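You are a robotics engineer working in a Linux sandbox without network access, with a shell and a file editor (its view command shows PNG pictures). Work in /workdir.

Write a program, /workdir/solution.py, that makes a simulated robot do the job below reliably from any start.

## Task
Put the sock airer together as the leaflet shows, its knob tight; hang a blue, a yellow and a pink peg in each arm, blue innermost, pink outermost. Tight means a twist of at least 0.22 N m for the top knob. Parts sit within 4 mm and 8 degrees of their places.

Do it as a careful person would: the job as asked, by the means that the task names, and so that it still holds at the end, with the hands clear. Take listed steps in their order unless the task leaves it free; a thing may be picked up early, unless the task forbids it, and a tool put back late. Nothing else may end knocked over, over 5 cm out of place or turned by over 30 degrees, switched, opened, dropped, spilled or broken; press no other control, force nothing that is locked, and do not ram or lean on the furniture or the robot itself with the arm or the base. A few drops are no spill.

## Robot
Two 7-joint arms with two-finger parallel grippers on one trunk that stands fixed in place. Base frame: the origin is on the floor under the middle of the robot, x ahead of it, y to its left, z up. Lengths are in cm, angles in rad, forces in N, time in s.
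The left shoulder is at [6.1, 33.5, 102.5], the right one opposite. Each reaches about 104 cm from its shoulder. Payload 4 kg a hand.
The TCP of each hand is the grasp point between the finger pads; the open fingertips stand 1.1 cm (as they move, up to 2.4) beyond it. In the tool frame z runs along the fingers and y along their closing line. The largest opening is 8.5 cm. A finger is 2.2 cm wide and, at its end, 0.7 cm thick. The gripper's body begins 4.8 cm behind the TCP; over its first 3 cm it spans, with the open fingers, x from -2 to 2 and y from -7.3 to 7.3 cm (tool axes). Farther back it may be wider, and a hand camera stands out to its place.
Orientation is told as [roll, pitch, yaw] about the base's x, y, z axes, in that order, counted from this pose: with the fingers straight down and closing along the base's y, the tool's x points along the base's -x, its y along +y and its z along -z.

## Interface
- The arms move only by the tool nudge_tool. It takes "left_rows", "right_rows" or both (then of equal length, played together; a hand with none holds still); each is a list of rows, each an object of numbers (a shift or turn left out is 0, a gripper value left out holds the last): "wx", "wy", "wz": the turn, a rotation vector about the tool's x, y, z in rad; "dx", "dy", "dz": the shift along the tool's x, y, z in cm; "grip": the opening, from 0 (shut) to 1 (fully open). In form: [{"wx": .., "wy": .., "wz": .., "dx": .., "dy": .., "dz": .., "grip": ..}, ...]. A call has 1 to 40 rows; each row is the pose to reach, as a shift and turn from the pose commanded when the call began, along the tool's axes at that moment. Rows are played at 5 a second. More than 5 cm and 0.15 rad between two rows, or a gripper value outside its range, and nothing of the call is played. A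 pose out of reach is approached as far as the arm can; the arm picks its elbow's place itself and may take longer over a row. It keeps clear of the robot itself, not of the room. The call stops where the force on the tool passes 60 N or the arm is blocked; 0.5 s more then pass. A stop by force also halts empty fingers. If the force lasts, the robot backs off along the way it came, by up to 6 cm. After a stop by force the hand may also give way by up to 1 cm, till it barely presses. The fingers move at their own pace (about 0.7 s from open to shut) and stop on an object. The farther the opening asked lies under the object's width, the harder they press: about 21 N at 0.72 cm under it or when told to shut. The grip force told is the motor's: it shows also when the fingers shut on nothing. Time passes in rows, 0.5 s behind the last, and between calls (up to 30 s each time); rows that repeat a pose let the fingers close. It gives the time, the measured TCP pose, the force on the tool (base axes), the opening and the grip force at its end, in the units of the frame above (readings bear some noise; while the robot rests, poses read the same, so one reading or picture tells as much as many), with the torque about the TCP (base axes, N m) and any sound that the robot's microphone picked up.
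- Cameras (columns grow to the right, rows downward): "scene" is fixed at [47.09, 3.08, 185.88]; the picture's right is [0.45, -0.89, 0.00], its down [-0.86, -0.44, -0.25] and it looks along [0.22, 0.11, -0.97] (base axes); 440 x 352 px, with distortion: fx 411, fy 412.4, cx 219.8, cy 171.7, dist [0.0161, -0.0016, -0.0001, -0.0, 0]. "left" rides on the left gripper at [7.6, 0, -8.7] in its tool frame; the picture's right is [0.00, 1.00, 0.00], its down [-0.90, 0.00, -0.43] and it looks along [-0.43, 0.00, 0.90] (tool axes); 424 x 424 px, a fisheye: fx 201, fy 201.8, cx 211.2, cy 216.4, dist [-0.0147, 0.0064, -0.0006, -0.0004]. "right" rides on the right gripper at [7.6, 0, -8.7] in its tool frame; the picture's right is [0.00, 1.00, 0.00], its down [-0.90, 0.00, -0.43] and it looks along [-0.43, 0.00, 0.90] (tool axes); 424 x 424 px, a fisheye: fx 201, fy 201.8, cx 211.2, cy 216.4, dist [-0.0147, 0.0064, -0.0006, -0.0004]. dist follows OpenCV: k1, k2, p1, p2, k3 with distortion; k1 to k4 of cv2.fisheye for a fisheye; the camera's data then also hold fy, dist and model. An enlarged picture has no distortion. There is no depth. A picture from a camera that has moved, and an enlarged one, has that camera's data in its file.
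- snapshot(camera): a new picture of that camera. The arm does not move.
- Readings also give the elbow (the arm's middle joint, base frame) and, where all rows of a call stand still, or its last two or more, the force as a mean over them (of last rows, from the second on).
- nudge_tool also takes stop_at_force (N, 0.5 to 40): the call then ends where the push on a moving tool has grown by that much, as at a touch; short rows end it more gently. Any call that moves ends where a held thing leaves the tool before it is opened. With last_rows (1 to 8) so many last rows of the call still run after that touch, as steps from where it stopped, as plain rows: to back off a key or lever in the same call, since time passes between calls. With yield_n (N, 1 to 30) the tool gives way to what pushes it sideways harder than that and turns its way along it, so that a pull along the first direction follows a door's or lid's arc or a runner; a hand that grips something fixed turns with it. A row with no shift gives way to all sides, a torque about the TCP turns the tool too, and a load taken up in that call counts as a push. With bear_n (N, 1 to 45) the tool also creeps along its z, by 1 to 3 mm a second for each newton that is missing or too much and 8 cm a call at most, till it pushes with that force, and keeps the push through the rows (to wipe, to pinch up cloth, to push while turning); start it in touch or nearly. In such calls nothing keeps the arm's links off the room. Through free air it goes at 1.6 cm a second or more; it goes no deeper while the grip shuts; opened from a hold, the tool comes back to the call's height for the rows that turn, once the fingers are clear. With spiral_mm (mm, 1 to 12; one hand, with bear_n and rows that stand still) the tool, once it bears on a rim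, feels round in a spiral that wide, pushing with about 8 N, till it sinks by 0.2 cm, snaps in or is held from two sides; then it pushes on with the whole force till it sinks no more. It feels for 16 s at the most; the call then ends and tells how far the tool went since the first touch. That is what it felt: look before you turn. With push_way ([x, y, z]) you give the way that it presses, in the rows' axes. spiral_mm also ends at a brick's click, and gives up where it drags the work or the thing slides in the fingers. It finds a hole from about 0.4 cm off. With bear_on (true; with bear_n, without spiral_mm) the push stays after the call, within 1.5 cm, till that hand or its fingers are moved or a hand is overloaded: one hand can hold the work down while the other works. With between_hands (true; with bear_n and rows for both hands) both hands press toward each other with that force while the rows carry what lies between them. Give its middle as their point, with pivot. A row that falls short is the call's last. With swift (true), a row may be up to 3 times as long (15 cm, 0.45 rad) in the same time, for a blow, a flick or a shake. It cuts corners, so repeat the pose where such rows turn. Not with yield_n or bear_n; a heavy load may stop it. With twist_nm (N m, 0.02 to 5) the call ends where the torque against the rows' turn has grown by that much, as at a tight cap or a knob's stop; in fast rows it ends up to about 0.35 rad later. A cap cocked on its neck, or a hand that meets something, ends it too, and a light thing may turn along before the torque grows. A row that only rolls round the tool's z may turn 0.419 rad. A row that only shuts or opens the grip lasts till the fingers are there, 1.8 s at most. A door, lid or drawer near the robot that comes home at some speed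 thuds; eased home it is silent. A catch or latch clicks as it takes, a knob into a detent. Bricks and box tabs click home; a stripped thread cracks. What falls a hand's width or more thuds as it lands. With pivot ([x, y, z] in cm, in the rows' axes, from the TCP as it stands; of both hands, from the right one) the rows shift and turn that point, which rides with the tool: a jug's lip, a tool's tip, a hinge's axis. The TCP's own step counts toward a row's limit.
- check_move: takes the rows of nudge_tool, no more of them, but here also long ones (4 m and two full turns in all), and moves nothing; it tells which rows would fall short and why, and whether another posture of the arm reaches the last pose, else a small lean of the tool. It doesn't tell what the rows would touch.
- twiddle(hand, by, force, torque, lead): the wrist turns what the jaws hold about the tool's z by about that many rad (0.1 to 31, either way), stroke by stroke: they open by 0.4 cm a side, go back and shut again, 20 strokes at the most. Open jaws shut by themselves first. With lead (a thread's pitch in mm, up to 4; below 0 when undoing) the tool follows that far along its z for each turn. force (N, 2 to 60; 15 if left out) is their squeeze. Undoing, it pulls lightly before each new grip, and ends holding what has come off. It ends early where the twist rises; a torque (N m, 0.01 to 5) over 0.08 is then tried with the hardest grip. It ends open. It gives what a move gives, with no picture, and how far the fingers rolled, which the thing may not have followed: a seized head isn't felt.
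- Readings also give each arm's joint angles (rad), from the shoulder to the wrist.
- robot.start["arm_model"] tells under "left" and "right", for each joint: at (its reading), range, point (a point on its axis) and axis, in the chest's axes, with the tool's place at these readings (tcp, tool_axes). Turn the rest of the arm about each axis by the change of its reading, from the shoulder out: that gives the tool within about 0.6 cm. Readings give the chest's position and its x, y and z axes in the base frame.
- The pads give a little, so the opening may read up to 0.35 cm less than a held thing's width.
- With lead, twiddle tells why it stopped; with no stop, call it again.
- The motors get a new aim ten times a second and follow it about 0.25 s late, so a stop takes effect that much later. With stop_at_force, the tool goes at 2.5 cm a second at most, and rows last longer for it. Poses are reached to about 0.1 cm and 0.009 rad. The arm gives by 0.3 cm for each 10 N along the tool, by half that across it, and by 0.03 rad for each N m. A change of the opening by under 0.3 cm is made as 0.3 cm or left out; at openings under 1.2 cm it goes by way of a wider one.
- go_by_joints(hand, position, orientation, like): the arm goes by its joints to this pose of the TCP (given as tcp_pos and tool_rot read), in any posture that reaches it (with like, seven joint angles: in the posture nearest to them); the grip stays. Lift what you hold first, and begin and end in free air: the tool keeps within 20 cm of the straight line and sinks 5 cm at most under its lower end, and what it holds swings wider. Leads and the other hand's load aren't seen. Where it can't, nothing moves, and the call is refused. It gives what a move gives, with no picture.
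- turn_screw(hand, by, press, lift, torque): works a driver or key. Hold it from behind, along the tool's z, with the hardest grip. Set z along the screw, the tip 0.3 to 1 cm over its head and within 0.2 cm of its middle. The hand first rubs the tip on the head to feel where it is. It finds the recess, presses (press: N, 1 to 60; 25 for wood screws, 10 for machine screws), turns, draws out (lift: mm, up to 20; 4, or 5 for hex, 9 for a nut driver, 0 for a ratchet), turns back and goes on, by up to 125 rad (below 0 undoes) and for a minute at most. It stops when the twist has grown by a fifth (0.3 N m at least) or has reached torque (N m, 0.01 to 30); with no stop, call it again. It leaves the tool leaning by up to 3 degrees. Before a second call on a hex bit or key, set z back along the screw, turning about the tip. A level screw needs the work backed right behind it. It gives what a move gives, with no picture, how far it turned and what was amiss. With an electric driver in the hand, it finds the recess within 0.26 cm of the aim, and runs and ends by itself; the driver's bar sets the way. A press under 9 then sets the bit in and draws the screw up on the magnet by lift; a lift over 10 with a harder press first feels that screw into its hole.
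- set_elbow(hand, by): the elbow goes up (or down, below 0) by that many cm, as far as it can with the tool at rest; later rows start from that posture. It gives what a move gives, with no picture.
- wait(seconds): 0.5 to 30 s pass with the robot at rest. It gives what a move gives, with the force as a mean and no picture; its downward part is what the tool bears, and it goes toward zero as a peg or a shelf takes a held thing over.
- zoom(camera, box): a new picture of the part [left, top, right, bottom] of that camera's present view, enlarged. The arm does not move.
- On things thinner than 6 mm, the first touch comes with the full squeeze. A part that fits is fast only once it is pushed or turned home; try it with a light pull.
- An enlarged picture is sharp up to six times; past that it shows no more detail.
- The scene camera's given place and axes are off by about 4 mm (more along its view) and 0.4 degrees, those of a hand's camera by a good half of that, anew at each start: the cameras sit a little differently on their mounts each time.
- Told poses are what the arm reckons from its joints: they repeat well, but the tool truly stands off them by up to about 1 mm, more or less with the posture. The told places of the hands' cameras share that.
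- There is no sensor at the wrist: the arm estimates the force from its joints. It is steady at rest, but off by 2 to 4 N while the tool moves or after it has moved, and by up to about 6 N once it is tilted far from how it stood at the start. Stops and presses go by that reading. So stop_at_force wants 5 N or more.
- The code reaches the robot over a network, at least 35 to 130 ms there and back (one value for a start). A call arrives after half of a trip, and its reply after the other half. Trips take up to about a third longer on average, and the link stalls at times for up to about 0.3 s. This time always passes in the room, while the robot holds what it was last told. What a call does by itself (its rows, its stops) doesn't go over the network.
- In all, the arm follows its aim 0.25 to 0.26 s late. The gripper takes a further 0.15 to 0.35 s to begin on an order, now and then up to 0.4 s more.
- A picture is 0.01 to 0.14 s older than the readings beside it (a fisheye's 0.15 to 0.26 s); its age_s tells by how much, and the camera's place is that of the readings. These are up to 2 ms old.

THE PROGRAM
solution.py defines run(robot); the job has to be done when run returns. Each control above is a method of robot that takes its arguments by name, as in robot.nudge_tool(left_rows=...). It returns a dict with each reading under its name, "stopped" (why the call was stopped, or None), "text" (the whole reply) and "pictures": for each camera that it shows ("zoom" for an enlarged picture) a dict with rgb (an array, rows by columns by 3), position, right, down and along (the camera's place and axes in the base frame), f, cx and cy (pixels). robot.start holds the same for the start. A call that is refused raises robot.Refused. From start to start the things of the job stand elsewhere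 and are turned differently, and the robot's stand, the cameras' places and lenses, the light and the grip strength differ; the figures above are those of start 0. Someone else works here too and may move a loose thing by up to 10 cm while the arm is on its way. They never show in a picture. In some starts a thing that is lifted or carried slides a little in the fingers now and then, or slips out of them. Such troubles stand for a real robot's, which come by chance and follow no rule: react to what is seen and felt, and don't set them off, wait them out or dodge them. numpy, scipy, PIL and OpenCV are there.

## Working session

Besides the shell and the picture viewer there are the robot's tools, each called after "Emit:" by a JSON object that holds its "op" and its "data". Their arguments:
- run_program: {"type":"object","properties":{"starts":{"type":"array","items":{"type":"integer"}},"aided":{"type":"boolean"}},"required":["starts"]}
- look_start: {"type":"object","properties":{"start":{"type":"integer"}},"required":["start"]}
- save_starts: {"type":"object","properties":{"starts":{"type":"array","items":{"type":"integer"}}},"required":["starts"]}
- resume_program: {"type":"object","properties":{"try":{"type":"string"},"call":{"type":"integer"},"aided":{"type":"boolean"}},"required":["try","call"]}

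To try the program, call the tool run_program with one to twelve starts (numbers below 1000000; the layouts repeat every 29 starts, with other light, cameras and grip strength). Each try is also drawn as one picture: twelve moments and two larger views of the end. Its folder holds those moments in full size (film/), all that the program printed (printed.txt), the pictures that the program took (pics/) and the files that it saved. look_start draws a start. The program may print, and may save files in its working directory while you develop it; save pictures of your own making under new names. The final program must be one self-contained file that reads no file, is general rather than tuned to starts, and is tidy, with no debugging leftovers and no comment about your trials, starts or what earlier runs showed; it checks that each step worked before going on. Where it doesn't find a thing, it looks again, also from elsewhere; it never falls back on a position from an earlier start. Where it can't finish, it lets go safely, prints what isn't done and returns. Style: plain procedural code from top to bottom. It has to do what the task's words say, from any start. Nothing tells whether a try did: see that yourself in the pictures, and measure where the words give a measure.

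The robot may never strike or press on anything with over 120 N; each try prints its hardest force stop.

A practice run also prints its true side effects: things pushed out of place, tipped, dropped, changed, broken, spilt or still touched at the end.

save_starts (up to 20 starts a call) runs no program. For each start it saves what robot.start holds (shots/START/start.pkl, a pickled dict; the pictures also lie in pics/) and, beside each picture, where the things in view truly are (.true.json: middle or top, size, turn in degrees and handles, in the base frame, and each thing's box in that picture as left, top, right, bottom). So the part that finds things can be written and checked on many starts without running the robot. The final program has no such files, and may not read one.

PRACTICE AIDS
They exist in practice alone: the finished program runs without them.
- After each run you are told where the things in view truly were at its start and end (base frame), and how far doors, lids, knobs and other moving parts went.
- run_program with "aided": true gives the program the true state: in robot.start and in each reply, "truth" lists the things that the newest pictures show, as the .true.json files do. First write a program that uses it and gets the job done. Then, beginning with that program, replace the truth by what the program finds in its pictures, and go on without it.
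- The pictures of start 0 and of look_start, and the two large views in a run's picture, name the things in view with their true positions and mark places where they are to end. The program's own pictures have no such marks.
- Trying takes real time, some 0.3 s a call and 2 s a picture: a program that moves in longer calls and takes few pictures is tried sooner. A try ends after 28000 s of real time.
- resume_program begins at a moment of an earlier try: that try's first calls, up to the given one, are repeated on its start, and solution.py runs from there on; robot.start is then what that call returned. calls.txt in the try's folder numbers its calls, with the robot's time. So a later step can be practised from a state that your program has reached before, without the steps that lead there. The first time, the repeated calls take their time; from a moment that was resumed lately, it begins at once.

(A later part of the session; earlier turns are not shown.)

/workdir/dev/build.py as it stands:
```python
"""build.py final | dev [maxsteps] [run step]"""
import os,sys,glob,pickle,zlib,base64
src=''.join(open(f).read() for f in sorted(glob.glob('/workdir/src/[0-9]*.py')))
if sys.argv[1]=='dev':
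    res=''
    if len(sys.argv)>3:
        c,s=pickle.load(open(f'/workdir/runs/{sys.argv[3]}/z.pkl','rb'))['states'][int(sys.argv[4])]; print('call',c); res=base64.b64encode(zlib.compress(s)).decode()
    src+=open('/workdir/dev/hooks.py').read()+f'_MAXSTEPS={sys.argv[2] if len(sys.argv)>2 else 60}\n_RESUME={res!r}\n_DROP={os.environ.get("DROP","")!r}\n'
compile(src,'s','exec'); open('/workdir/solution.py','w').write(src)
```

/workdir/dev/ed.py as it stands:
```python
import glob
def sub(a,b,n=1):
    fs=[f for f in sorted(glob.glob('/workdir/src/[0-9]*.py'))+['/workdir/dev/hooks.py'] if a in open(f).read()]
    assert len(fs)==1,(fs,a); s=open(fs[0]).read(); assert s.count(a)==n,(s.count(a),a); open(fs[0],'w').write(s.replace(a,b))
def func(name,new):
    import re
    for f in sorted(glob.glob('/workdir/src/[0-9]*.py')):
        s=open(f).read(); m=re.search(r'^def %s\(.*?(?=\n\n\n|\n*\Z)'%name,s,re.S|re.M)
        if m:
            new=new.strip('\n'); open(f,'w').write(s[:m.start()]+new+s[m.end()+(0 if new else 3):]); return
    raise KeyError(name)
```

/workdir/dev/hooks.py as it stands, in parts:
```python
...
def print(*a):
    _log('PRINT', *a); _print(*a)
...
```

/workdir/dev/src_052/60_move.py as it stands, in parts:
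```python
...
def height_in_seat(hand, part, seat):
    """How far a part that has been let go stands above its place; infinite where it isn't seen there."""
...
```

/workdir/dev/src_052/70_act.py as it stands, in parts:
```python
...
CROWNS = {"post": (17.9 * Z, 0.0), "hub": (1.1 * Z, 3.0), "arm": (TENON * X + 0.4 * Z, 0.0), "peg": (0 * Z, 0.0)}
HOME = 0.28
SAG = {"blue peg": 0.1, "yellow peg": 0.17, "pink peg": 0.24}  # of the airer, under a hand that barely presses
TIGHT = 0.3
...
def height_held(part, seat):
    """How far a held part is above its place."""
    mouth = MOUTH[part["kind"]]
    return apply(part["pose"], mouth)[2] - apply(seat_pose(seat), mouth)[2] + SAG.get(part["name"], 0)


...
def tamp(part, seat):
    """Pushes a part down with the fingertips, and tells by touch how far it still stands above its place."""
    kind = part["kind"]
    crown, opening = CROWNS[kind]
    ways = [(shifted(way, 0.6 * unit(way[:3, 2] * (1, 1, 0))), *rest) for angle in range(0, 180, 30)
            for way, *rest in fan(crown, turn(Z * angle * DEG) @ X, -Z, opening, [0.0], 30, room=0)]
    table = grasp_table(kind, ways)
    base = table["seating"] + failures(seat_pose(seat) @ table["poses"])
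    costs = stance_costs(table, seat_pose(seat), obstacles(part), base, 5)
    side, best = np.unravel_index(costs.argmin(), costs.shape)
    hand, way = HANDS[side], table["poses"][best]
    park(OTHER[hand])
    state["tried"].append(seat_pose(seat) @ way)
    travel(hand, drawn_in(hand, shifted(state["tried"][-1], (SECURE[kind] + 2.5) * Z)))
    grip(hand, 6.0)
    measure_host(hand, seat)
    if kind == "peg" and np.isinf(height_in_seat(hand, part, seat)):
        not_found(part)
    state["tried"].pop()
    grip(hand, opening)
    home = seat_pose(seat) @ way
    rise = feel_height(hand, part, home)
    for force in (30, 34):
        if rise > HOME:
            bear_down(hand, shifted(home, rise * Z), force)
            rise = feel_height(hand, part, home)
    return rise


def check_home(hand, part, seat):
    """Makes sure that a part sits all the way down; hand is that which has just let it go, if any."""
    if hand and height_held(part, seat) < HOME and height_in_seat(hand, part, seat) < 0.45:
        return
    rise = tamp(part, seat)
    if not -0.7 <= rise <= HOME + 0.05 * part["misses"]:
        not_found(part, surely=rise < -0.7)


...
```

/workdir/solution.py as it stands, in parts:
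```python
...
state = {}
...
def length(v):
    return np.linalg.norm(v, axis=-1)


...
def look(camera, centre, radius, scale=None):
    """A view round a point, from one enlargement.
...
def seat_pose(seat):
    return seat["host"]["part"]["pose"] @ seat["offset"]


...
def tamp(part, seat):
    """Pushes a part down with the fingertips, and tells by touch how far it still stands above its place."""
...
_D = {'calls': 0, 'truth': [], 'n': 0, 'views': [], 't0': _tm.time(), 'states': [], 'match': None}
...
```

```bash
cd /workdir; dev/lg 052_start330 660 710 170 | grep -v "moved in" | tail -44; echo; grep -n "seated\|STEP\|off seat" runs/052_start327/log.txt | tr -s ' ' | sed -n '44,80p' | cut -c1-150
```

```text
 661 1266 press None left [0.05 -0.02 4.22] F [0.9 0.9 4.8] off seat [0.22 0.14 2.45]
 662 1266 v190 load right q0.64 e3.1 pink peg#14 [62.83 -0.3 91.6] y86.9 t2.0
 665 1271 press None left [-0.03 -0.1 4.24] F [0.2 2.2 4.9] off seat [0.06 0.18 2.41]
 666 1271 v191 load right q0.59 e2.9 pink peg#14 [62.78 -0.6 91.66] y86.5 t9.2
 669 1278 press None left [0.06 -0.01 1.56] F [-0.8 2.4 6.2] off seat [0.09 -0.28 -0.24]
 670 1278 v192 load right q0.58 e2.5 pink peg#14 [62.8 -0.74 88.97] y86.6 t2.8
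 673 1282 v193 host right q0.79 e14.0 arm#19 [63.06 4.54 89.31] y-93.6 t0.6
 674 1282 v194 seated right q0.78 e4.5 pink peg#14 [62.78 -0.71 89.39] y-94.4 t2.6
 674 1282 rise 0.31
 674 1282 STEP 19 pink peg 1 real 2749 cpu 187
 674 1282 way pink peg left cost 3.0 g5 at [-0.98 0. 1.32] z [0.5 0. -0.87] y [-0. -1. -0.] hold 0.4
 679 1300 v195 loose left q0.68 e2.4 pink peg#16 [55.91 -20.77 75.9] y-90.0 t0.0
 683 1307 press None left [0.01 -0. -0.] F [0.5 -2.2 2.] 
 684 1307 v196 loose left q0.66 e2.4 pink peg#16 [55.93 -20.76 75.9] y-90.0 t0.0
 687 1311 v197 load left q0.68 e2.5 pink peg#16 [55.85 -20.79 78.71] y-90.0 t1.2
 687 1311 way pink peg left cost 2.4 g0 at [-1. -0.01 1.28] z [0.49 -0. -0.87] y [0. -1. 0.] hold 0.3
 690 1319 v198 host left q0.79 e11.7 arm#17 [71.45 11.97 89.31] y-3.2 t0.2
 691 1319 v199 load left q0.67 e2.4 pink peg#16 [74.13 15.97 95.] y-3.5 t0.4
 694 1323 v200 load left q0.67 e2.4 pink peg#16 [76.68 11.64 95.05] y-3.3 t0.2
 698 1330 press None left [0.05 -0. 4.72] F [0.4 -1.5 4.1] off seat [0.12 -0.01 3.64]
 699 1330 v201 load left q0.66 e2.4 pink peg#16 [76.78 11.68 92.76] y-3.3 t0.4
 701 1337 press None left [0.07 -0.03 1.39] F [-3. -0.5 4.9] off seat [0.2 -0.04 -0.26]
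 702 1337 v202 load left q0.68 e2.5 pink peg#16 [76.87 11.65 88.86] y-3.3 t0.8
 705 1341 v203 host left q0.86 e16.4 arm#17 [71.41 12.01 89.3] y-3.3 t0.3
 706 1341 v204 seated left q0.75 e2.9 pink peg#16 [76.58 11.71 89.48] y-3.2 t1.4
 706 1341 rise 0.36
 708 1349 PRINT The sock airer is complete.
 708 1349 END real 2867 cpu 192

291: 491 1006 press None left [ 0.09 -0.05 1.61] F [0.9 0.3 3.3] off seat [ 0.19 -0.02 -0.14]
295: 496 1009 v128 seated left q0.72 e2.8 blue peg#8 [68. 13.15 89.14] y-0.1 t0.7
297: 496 1009 STEP 12 yellow peg 4 real 2208 cpu 222
311: 519 1046 press None left [0.06 0.07 4.94] F [0.1 0.1 1.8] off seat [-0.01 0.12 3.92]
315: 521 1052 press None left [0.14 0.18 1.5 ] F [-0.2 -1.3 2.6] off seat [ 0.13 0.31 -0.33]
319: 526 1056 v138 seated left q0.69 e2.6 yellow peg#10 [61.84 22.83 89.15] y89.9 t1.0
321: 526 1056 STEP 13 yellow peg 3 real 2296 cpu 227
337: 550 1092 press None left [-0.01 -0.03 5.07] F [-1.2 0.9 3.6] off seat [-0.02 -0.04 4. ]
341: 552 1096 press None left [ 0.01 -0.07 4.3 ] F [ 0.3 -0.2 3.5] off seat [ 0. -0.11 2.47]
345: 555 1102 press None left [-0.08 0.03 1.78] F [-2. -0.9 4.4] off seat [-0.24 -0.09 -0.07]
349: 560 1106 v150 seated left q0.69 e2.6 yellow peg#12 [52.04 13.24 89.28] y179.7 t2.5
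351: 560 1106 STEP 14 yellow peg 2 real 2398 cpu 231
363: 582 1148 press None left [ 0.06 -0.04 4.83] F [ 1.2 -2. 2. ] off seat [ 0.12 -0.05 3.8 ]
367: 584 1155 press None left [ 0.08 -0.1 1.54] F [ 1.5 -1.2 3.5] off seat [ 0.21 -0.12 -0.28]
371: 589 1158 v159 seated right q0.66 e2.4 yellow peg#11 [61.91 3.4 89.11] y-90.3 t1.9
373: 589 1158 STEP 15 yellow peg 1 real 2505 cpu 235
387: 613 1199 press None left [0.14 0.05 4.66] F [ 2. -0.4 1.8] off seat [ 0.08 -0. 3.61]
390: 616 1206 press None left [ 0.03 -0.07 1.5 ] F [ 1.7 -0.2 3. ] off seat [ 0.19 -0.09 -0.32]
394: 621 1210 v169 seated left q0.76 e3.1 yellow peg#9 [71.49 13.09 89.08] y-0.2 t0.7
396: 621 1210 STEP 16 pink peg 4 real 2617 cpu 240
408: 640 1243 press None left [-0.07 -0.04 4.72] F [-1. -0.4 2.1] off seat [-0.07 -0.08 3.57]
412: 642 1249 press None left [-0.04 -0.09 1.24] F [-2.3 1.3 2.9] off seat [-0.16 -0.17 -0.42]
416: 647 1253 v178 seated left q0.74 e2.9 pink peg#13 [48.5 13.14 89.02] y180.0 t2.1
418: 647 1253 STEP 17 pink peg 3 real 2706 cpu 243
434: 673 1292 press None left [0.01 0.04 4.91] F [0.3 0.5 1.8] off seat [0.02 0.06 3.72]
438: 675 1298 press None left [0.16 0.17 1.43] F [0.7 1.5 3.5] off seat [ 0.18 0.22 -0.24]
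442: 680 1301 v189 seated left q0.71 e2.8 pink peg#14 [61.81 26.29 89.15] y90.0 t0.3
444: 680 1301 STEP 18 pink peg 2 real 2802 cpu 248
456: 701 1338 press None left [ 0.09 -0.14 4.66] F [-2.7 -4.3 2.7] off seat [ 0.08 -0.16 3.55]
460: 703 1344 press None left [ 0.04 -0.05 1.38] F [ 0.3 -2.9 5.3] off seat [ 0.12 -0.24 -0.28]
464: 708 1348 v198 seated right q0.73 e2.9 pink peg#15 [62. 0.13 89.17] y-90.3 t0.8
466: 708 1348 STEP 19 pink peg 1 real 2888 cpu 252
481: 733 1397 press None left [0.08 0.02 1.6 ] F [ 0. 0.4 -0.8] off seat [0.05 0.05 0.48]
484: 736 1401 press None left [ 0.08 -0.04 1.28] F [0. 0.5 1. ] off seat [ 0.13 0.01 -0.38]
488: 741 1404 v208 seated left q0.76 e3.0 pink peg#16 [74.88 13.1 89.25] y-0.3 t1.7
```

```bash
cd /workdir; ls runs/052_start330; cat > dev/q7.py <<'E'
import glob,re,sys,numpy as np
R=[]
for d in sorted(glob.glob('/workdir/runs/0*')):
    try: T=open(d+'/log.txt').read()
    except: continue
    for st in re.split(r'(?=^ *\d+ +\d+ STEP)',T,flags=re.M)[1:]:
        L=st.split('\n'); name=L[0].split()[4]
        if name in('foot','knob'): continue
        r=[float(l.split()[-1]) for l in L if ' rise ' in l]
        P=[l for l in L if 'off seat' in l]
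        if not r or not P: continue
        left,F,off=[np.array(x.split(),float) for x in re.findall(r'\[(.*?)\]',P[-1])]
        s=[l for l in L if ' seated ' in l][0]; e=re.search(r'\[(.*?)\].* ERR \[(.*?)\]',s)
        tz=float(e.group(1).split()[2])-float(e.group(2).split()[2]) if e else np.nan
        R.append((name,r[0],tz,off[2],F[2],len(P),'TAMP' in st,d[-12:],L[0].split()[0]))
for n in ('post','hub','arm','blue','yellow','pink'):
    a=np.array([r[1] for r in R if r[0]==n]); print(n,len(a),np.histogram(a,[-1,.05,.1,.15,.2,.25,.3,.35,.45,99])[0])
for r in R:
    if r[1]>.19 or (r[0] in('blue','yellow','pink') and r[2]>89.25): print(*[round(x,2) if isinstance(x,float) else x for x in r])
E
python dev/q7.py
```

```text
calls.txt
film
film.png
first.pkl
log.txt
printed.txt
s1.jpg
s2.jpg
s3.jpg
solution.py
z.pkl
post 48 [ 3  5  9 17  8  5  0  1  0]
hub 48 [10 26 11  1  0  0  0  0  0]
arm 189 [188   1   0   0   0   0   0   0   0]
blue 184 [107  38  24   7   1   3   1   2   0]
yellow 184 [107  37  23  10   6   1   0   0   0]
pink 184 [53 36 33 25 11  6  6  6  5]
post 0.22 83.2 0.08 0.9 1 False 037_start123 73
pink 0.29 89.0 -0.51 4.6 3 False 037_start123 867
blue 0.26 89.2 -0.11 1.0 2 False 037_start126 465
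pink 0.4 89.1 -0.33 3.8 2 False 037_start126 687
pink 0.2 89.1 -0.3 2.7 2 False 037_start126 747
blue 0.21 nan -0.2 2.2 2 False 037_start132 585
pink 0.35 89.1 -0.37 2.6 2 False 037_start132 757
post 0.22 83.1 0.15 2.9 2 False 037_start136 73
pink 0.34 89.1 -0.43 4.0 3 False 037_start136 604
blue 0.3 89.3 -0.14 1.7 1 False 037_start140 544
pink 0.21 88.9 -0.26 2.8 3 False 037_start140 743
pink 0.75 89.8 -0.2 4.0 3 True 037_start140 834
post 0.27 83.1 0.13 0.5 1 False 037_start141 73
pink 0.33 89.2 -0.3 2.8 2 False 037_start141 631
pink 0.26 nan -0.12 0.6 2 False 037_start141 658
post 0.28 83.1 0.12 1.9 1 False 037_start210 73
blue 0.27 nan -0.03 5.2 8 False 037_start210 441
yellow 0.23 89.2 -0.18 5.5 2 False 037_start210 624
pink 0.21 nan -0.38 6.2 3 False 037_start210 771
pink 0.48 nan -0.3 4.3 2 True 037_start235 723
pink inf 89.1 -0.43 6.4 6 True 037_start235 764
post 0.27 83.1 0.15 2.5 2 False 037_start237 73
blue 0.28 89.1 -0.17 0.2 2 False 037_start237 400
pink 0.22 88.9 -0.23 5.0 3 False 037_start237 601
pink inf nan -0.33 0.6 3 True 037_start237 665
pink 0.21 89.1 -0.18 3.3 2 False 037_start237 710
pink 0.21 nan -0.08 3.1 2 False 048_start300 831
pink 0.21 nan -0.43 3.6 2 False 048_start300 967
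pink 0.21 nan -0.2 2.3 2 False 048_start301 627
pink 0.47 nan -0.46 5.0 2 True 048_start302 673
pink inf nan -0.31 5.9 3 False 048_start303 711
pink 0.38 nan -0.26 2.7 3 False 048_start303 827
post 0.38 nan 0.1 1.9 1 False 048_start304 70
blue inf nan -0.06 1.8 4 True 048_start304 706
post 0.23 nan 0.06 2.5 1 False 048_start305 70
yellow 0.22 nan -0.25 1.9 2 False 048_start306 558
pink 0.47 nan -0.5 1.5 3 True 048_start306 650
pink 0.35 nan -0.27 3.7 2 False 048_start306 694
pink 0.45 nan -0.4 1.8 2 False 048_start307 756
yellow 0.25 nan -0.25 3.7 2 False 048_start309 587
pink 0.43 nan -0.37 3.5 2 False 048_start309 974
pink 0.2 nan -0.24 2.8 2 False 048_start309 1006
post 0.29 nan 0.07 1.2 1 False 048_start310 99
post 0.22 nan 0.11 1.0 1 False 048_start311 54
yellow 0.2 nan -0.29 2.6 2 False 049_start311 586
pink 0.31 nan -0.35 3.2 2 False 049_start311 708
blue 0.43 nan -0.24 2.0 2 False 049_start317 547
pink 0.22 nan -0.81 7.2 7 False 049_start317 846
pink 0.31 nan -0.39 5.2 3 False 049_start317 954
post 0.2 nan 0.06 -0.9 1 False 049_start319 73
pink 0.26 nan -0.37 0.3 2 False 049_start319 888
yellow 0.2 nan -0.24 4.2 2 False 049_start321 561
pink 0.21 nan -0.35 1.9 2 False 049_start321 692
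blue 0.39 nan -0.2 4.2 2 False 049_start322 465
yellow 0.2 nan -0.26 3.0 2 False 049_start322 569
pink 0.31 nan -0.42 5.0 2 False 049_start322 837
post 0.2 nan 0.08 0.5 1 False 052_start323 70
yellow 0.2 nan -0.12 0.7 2 False 052_start324 589
pink 0.28 nan -0.22 3.2 2 False 052_start324 713
post 0.22 nan 0.11 2.8 1 False 052_start328 73
post 0.2 nan 0.13 -1.5 1 False 052_start329 73
pink 0.26 nan -0.28 1.2 2 False 052_start329 694
post 0.27 nan 0.09 1.6 1 False 052_start330 70
pink 0.31 nan -0.24 6.2 7 False 052_start330 626
pink 0.36 nan -0.26 4.9 2 False 052_start330 674
pink 0.26 nan -0.48 3.2 3 False 052_start333 757
```

```bash
cd /workdir; dev/lg 037_start140 862 900 170 | grep -v "moved in" | tail -16; grep -n "seated\|STEP\|off seat" runs/052_start327/log.txt | tr -s ' ' | sed -n '26,44p' | cut -c1-150; cat > /tmp/t3.txt <<'E'

def build():
    def tell():
        look('scene', state['things'][4]['pose'][:3,3], 18)
        print([(u['name'][:2],u['centre'][2],u['tilt']) for u in _D['truth'] if 'peg' in u['name'] and u['centre'][2]>85]); return _D['truth']
    for u in tell():
        if 'peg' in u['name'] and u['centre'][2]>89.25:
            seat=min([s for s in state['seats'] if s['done'] and 'peg' in s['name']],key=lambda s:length(seat_pose(s)[:2,3]-u['centre'][:2]))
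            print(seat['name'],tamp(seat['part'],seat)); tell()
    raise KeyboardInterrupt
E
python dev/build.py dev 5 052_start327 14; cat /tmp/t3.txt >> solution.py
```

```text
 862 1570 v219 load left q0.54 e1.8 pink peg#16 [75.13 13.51 92.97] y-2.3 t0.4 ERR [-0.07 0.11 -0.13] y-0 t-1
 863 1574 press None left [0.04 -0.02 4.89] F [-4.6 0.8 3.] off seat [0.15 -0.1 3.24]
 864 1574 v220 load left q0.55 e1.9 pink peg#16 [75.21 13.49 92.34] y-2.3 t1.1 ERR [0.01 0.09 -0.16] y1 t-1
 867 1581 press None left [0.67 -0.09 1.46] F [-4.8 -1. 4.] off seat [1.01 -0.21 -0.2]
 868 1581 v221 load left q0.39 e0.5 pink peg#16 [76.18 13.35 88.9] y-2.2 t4.4 ERR [0.08 0.05 -0.1] y1 t3
 871 1585 v222 host left q0.85 e12.6 arm#18 [69.83 13.69 89.3] y-3.0 t0.0 ERR [0.03 0.09 -0.] y-0 t0
 872 1585 v223 seated left q0.75 e3.0 pink peg#16 [74.96 13.45 89.85] y-3.7 t0.1 ERR [-0.04 0.15 0.05] y-1 t-4
 872 1585 rise 0.75
 876 1593 v224 host left q0.74 e19.0 arm#18 [69.71 13.79 89.3] y-3.0 t0.0 ERR [-0.09 0.19 0.] y0 t0
 877 1593 v225 host left q0.75 e19.4 arm#18 [69.68 13.79 89.3] y-3.0 t0.0 ERR [-0.12 0.19 0.] y0 t0
 878 1593 v226 seated left q0.47 e1.4 pink peg#16 [74.91 13.49 89.71] y-3.3 t1.1 ERR [-0.09 0.19 -0.09] y-0 t-3
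 878 1593 rise 0.61
 883 1605 press None left [0.28 0.04 1.74] F [-5. 0. 2.7] 
 886 1614 press None left [0.22 0. 2.03] F [-4.7 1.4 4.2] 
 887 1616 TAMP 0.37
 887 1616 PRINT Trying again: the pink peg is not in its place.
185: 321 580 v82 seated left q0.76 e7.1 knob#21 [61.8 13.17 91.36] y-149.1 t0.2
190: 339 677 v84 seated left q0.69 e6.1 knob#21 [61.81 13.21 91.04] y176.7 t0.2
194: 356 774 v86 seated left q0.80 e7.9 knob#21 [61.8 13.19 90.67] y-162.8 t0.3
199: 371 810 v88 seated left q0.71 e6.4 knob#21 [61.81 13.16 90.66] y-170.9 t0.2
201: 371 810 STEP 8 blue peg 4 real 1841 cpu 205
215: 394 847 press None left [-0.1 -0.05 5.03] F [0.2 1.3 1.5] off seat [-0.04 -0.04 4.06]
219: 396 850 press None left [0.08 0. 4.37] F [-0.2 -1.6 1.7] off seat [ 0.05 -0.03 2.61]
223: 399 856 press None left [-0.03 0.08 1.83] F [-1.6 -0.3 2.9] off seat [-0.17 0.04 0.04]
227: 404 859 v99 seated left q0.74 e2.9 blue peg#5 [55.58 13.26 89.24] y179.4 t2.2
229: 404 859 STEP 9 blue peg 3 real 1932 cpu 209
243: 426 891 press None left [-0.02 0.14 5.1 ] F [1.3 0.9 1.1] off seat [-0.02 0.13 4.08]
247: 428 897 press None left [0.22 0.1 1.62] F [1.5 0.1 2. ] off seat [ 0.22 0.22 -0.14]
251: 433 901 v109 seated left q0.71 e2.7 blue peg#6 [61.9 19.38 89.16] y89.6 t2.9
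253: 433 901 STEP 10 blue peg 2 real 2009 cpu 213
267: 457 949 press None left [ 0.03 -0.03 0.84] F [1.3 0.1 2.1] off seat [-0.01 -0.03 -0.14]
271: 462 952 v118 seated right q0.68 e2.4 blue peg#7 [61.9 6.91 89.13] y-89.9 t2.2
273: 462 952 STEP 11 blue peg 1 real 2103 cpu 217
287: 489 999 press None left [0.07 0.01 4.65] F [0.2 0.6 1.9] off seat [0.08 0.02 3.7 ]
291: 491 1006 press None left [ 0.09 -0.05 1.61] F [0.9 0.3 3.3] off seat [ 0.19 -0.02 -0.14]
call 560
```

Emit:
{"op": "resume_program", "data": {"try": "052_start327", "call": 560, "aided": true}}

```text
start 327: the program ran to its end; ended at 1144 s after 30 calls; force stops 0; side effects: none; picture: runs/053_start327/film.png
truly, at the start (base frame, cm): airer foot middle [72.3, 11.8, 74.6], turned 129.0 degrees; square post middle [80.2, 41.7, 81.8], turned -86.0 degrees; square hub middle [74.8, -31.0, 74.0], turned 16.0 degrees; slotted arm middle [69.5, 40.3, 74.3], turned 169.0 degrees; slotted arm middle [70.0, 32.2, 73.0], turned -142.0 degrees; slotted arm middle [64.4, -21.0, 74.0], turned -92.0 degrees; slotted arm middle [83.5, -16.6, 72.9], turned 178.0 degrees; pink airer peg middle [56.5, 55.6, 75.9], turned -86.0 degrees; blue airer peg middle [56.7, 51.4, 75.9], turned -86.0 degrees; yellow airer peg middle [57.0, 47.2, 75.9], turned -86.0 degrees; yellow airer peg middle [57.3, 43.0, 75.9], turned -86.0 degrees; pink airer peg middle [57.6, 38.8, 75.9], turned -86.0 degrees; blue airer peg middle [57.9, 34.6, 75.9], turned -86.0 degrees; yellow airer peg middle [60.1, -8.5, 75.9], turned -92.0 degrees; pink airer peg middle [60.0, -12.7, 75.9], turned -92.0 degrees; blue airer peg middle [59.9, -16.9, 75.9], turned -92.0 degrees
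truly, at the end (base frame, cm): airer foot middle [61.9, 13.2, 74.6], turned 91.0 degrees; square post middle [61.9, 13.2, 83.1], turned -89.0 degrees; square hub middle [61.9, 13.2, 88.8], turned 0.0 degrees; slotted arm middle [61.9, 21.3, 89.3], turned 90.0 degrees; slotted arm middle [53.9, 13.2, 89.3], turned 180.0 degrees; slotted arm middle [69.9, 13.2, 89.3], turned 0.0 degrees; slotted arm middle [61.9, 5.2, 89.3], turned -90.0 degrees; pink airer peg middle [56.5, 55.6, 75.9], turned -86.0 degrees; blue airer peg middle [55.7, 13.2, 89.3], turned 179.0 degrees; yellow airer peg middle [57.0, 47.2, 75.9], turned -86.0 degrees; yellow airer peg middle [61.9, 23.0, 89.1], turned 90.0 degrees; pink airer peg middle [57.6, 38.8, 75.9], turned -86.0 degrees; blue airer peg middle [61.9, 19.4, 89.1], turned -90.0 degrees; yellow airer peg middle [52.2, 13.2, 89.1], turned 0.0 degrees; pink airer peg middle [60.0, -12.7, 75.9], turned -92.0 degrees; blue airer peg middle [68.1, 13.2, 89.1], turned 0.0 degrees
[('bl', 89.3, 3), ('ye', 89.1, 2), ('bl', 89.1, 2), ('ye', 89.3, 3), ('bl', 89.2, 3)]
blue peg 0.1655915147133328
[('bl', 89.3, 1), ('ye', 89.1, 2), ('bl', 89.1, 1), ('ye', 89.4, 4), ('bl', 89.1, 2)]
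yellow peg -0.10570281409130358
[('bl', 89.3, 1), ('ye', 89.1, 2), ('bl', 89.1, 1), ('ye', 89.1, 2), ('bl', 89.1, 2)]
cut short
```

```bash
cd /workdir; rm -rf runs/053*/pics; grep -H "TAMP" runs/0*/log.txt | cut -c6- | tr -s ' ' | sed 's/\/log.txt//' | tr '\n' ';'; echo; dev/lg 037_start140 887 960 170 | grep -v "moved in" | tail -12; python - <<'E'
exec(open('/workdir/dev/q7.py').read().split("for n in (")[0])
for n in ('post','hub','arm','blue','yellow','pink'):
    a=np.array([r[3] for r in R if r[0]==n]); print(n,np.percentile(a,[0,2,10,50,90,95,98,100]).round(2))
E
```

```text
037_start140: 887 1616 TAMP 0.37;037_start140: 930 1668 TAMP 0.39;037_start140: 977 1726 TAMP 0.39;037_start235: 764 1383 TAMP -0.02;037_start235: 842 1495 TAMP -0.11;037_start237: 710 1346 TAMP -0.12;048_start302: 719 1408 TAMP -0.14;048_start303: 827 1465 TAMP 0.11;048_start304: 774 1371 TAMP 0.10;048_start306: 694 1304 TAMP -0.15;048_start311: 652 963 TAMP 0.19;049_start315: 598 988 TAMP 1.00;049_start315: 692 1133 TAMP 0.90;049_start315: 752 1232 TAMP 0.83;053_start327: 16 1126 TAMP 0.17;053_start327: 29 1144 TAMP -0.11;
 915 1624 survey s227 scene cpu 10 missing []
 915 1624 STEP 23 pink peg 1 real 3114 cpu 335
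 919 1645 v228 host left q0.71 e17.6 arm#18 [69.7 13.75 89.31] y-3.5 t0.0 ERR [-0.1 0.25 0.01] y-1 t0
 920 1645 v229 host left q0.74 e18.9 arm#18 [69.64 13.75 89.3] y-3.5 t0.1 ERR [-0.16 0.25 0.] y-1 t0
 921 1645 v230 seated left q0.47 e1.7 pink peg#16 [74.89 13.43 89.41] y-5.2 t0.3 ERR [-0.11 0.33 -0.19] y-2 t-7
 921 1645 rise 0.32
 926 1657 press None left [0.25 -0.01 1.63] F [-4.3 0.7 3.4] 
 929 1666 press None left [0.44 -0.04 2.05] F [-4.2 1.8 4.] 
 930 1668 TAMP 0.39
 930 1668 PRINT Trying again: the pink peg is not in its place.
 960 1678 survey s231 scene cpu 11 missing []
 960 1678 STEP 24 pink peg 1 real 3203 cpu 349
post [-0.02 -0.01  0.01  0.09  0.13  0.15  0.15  0.15]
hub [-0.06 -0.03  0.01  0.06  0.11  0.14  0.14  0.15]
arm [-0.58 -0.31 -0.22 -0.02  0.1   0.14  0.17  0.21]
blue [-0.64 -0.3  -0.23 -0.14 -0.04 -0.03  0.01  0.09]
yellow [-0.65 -0.46 -0.35 -0.24 -0.11 -0.08 -0.06  0.08]
pink [-0.97 -0.69 -0.5  -0.35 -0.21 -0.16 -0.12  0.02]
```

```bash
cd /workdir; dev/lg 037_start140 960 1000 170 | grep -v "moved in" | tail -12; grep -n "def tamp" -A32 runs/037_start140/solution.py | tail -16; tail -3 runs/037_start140/printed.txt
```

```text
 960 1678 survey s231 scene cpu 11 missing []
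 960 1678 STEP 24 pink peg 1 real 3203 cpu 349
 966 1703 v232 host left q0.72 e16.5 arm#18 [69.66 13.73 89.31] y-3.6 t0.0 ERR [-0.14 0.23 0.01] y0 t0
 967 1703 v233 host left q0.72 e18.0 arm#18 [69.67 13.72 89.31] y-3.7 t0.0 ERR [-0.13 0.22 0.01] y0 t0
 968 1703 v234 seated left q0.48 e1.7 pink peg#16 [74.89 13.4 89.4] y-5.8 t0.5 ERR [-0.11 0.3 -0.2] y-3 t-6
 968 1703 rise 0.30
 973 1715 press None left [0.25 -0.06 1.61] F [-3.9 1.6 3.1] 
 976 1724 press None left [0.29 -0.03 2.05] F [-5. -0.4 4.3] 
 977 1726 TAMP 0.39
 977 1726 PRINT Trying again: the pink peg is not in its place.
1996-    state["tried"].pop()
1997-    grip(hand, opening)
1998-    home = seat_pose(seat) @ way
1999-    settle(hand, shifted(home, (SECURE[kind] + 1) * Z))
2000-    over = state["aim"][hand]
2001-    for force in (PUSH[part["name"]], HARDEST[part["name"]]):
2002-        press(hand, shifted(home, -(0.3 + GIVE * force) * Z), force, 0.25)
2003-        rise = tool(hand)[2, 3] - home[2, 3] + SAG.get(part["name"], 0)
2004-        slide(hand, over, 1.0)
2005-        if rise <= HOME:
2006-            break
2007-    return rise
2008-
2009-
2010-def check_home(hand, part, seat):
2011-    """Makes sure that a part sits all the way down; hand is that which has just let it go, if any."""
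Trying again: the pink peg is not where it was.
Trying again: the pink peg is not where it was.
Not done: pink peg
```

```bash
cd /workdir; cat > /tmp/e.py <<'E'
import sys; sys.path.insert(0,'dev')
from ed import *
sub('''    for force in (30, 34):
        if rise > HOME:
''','''    for force, enough in ((30, FLUSH), (34, HOME)):
        if rise > enough:
''')
sub('''HOME = 0.28
''','''FLUSH, HOME = 0.2, 0.28
''')
sub('''    if hand and height_held(part, seat) < HOME and height_in_seat(hand, part, seat) < 0.45:
''','''    enough = 2 * FLUSH if part["kind"] == "post" else FLUSH
    if hand and height_held(part, seat) < HOME and height_in_seat(hand, part, seat) < enough:
''')
E
python /tmp/e.py; python dev/build.py dev
```

```text
(no output)
```

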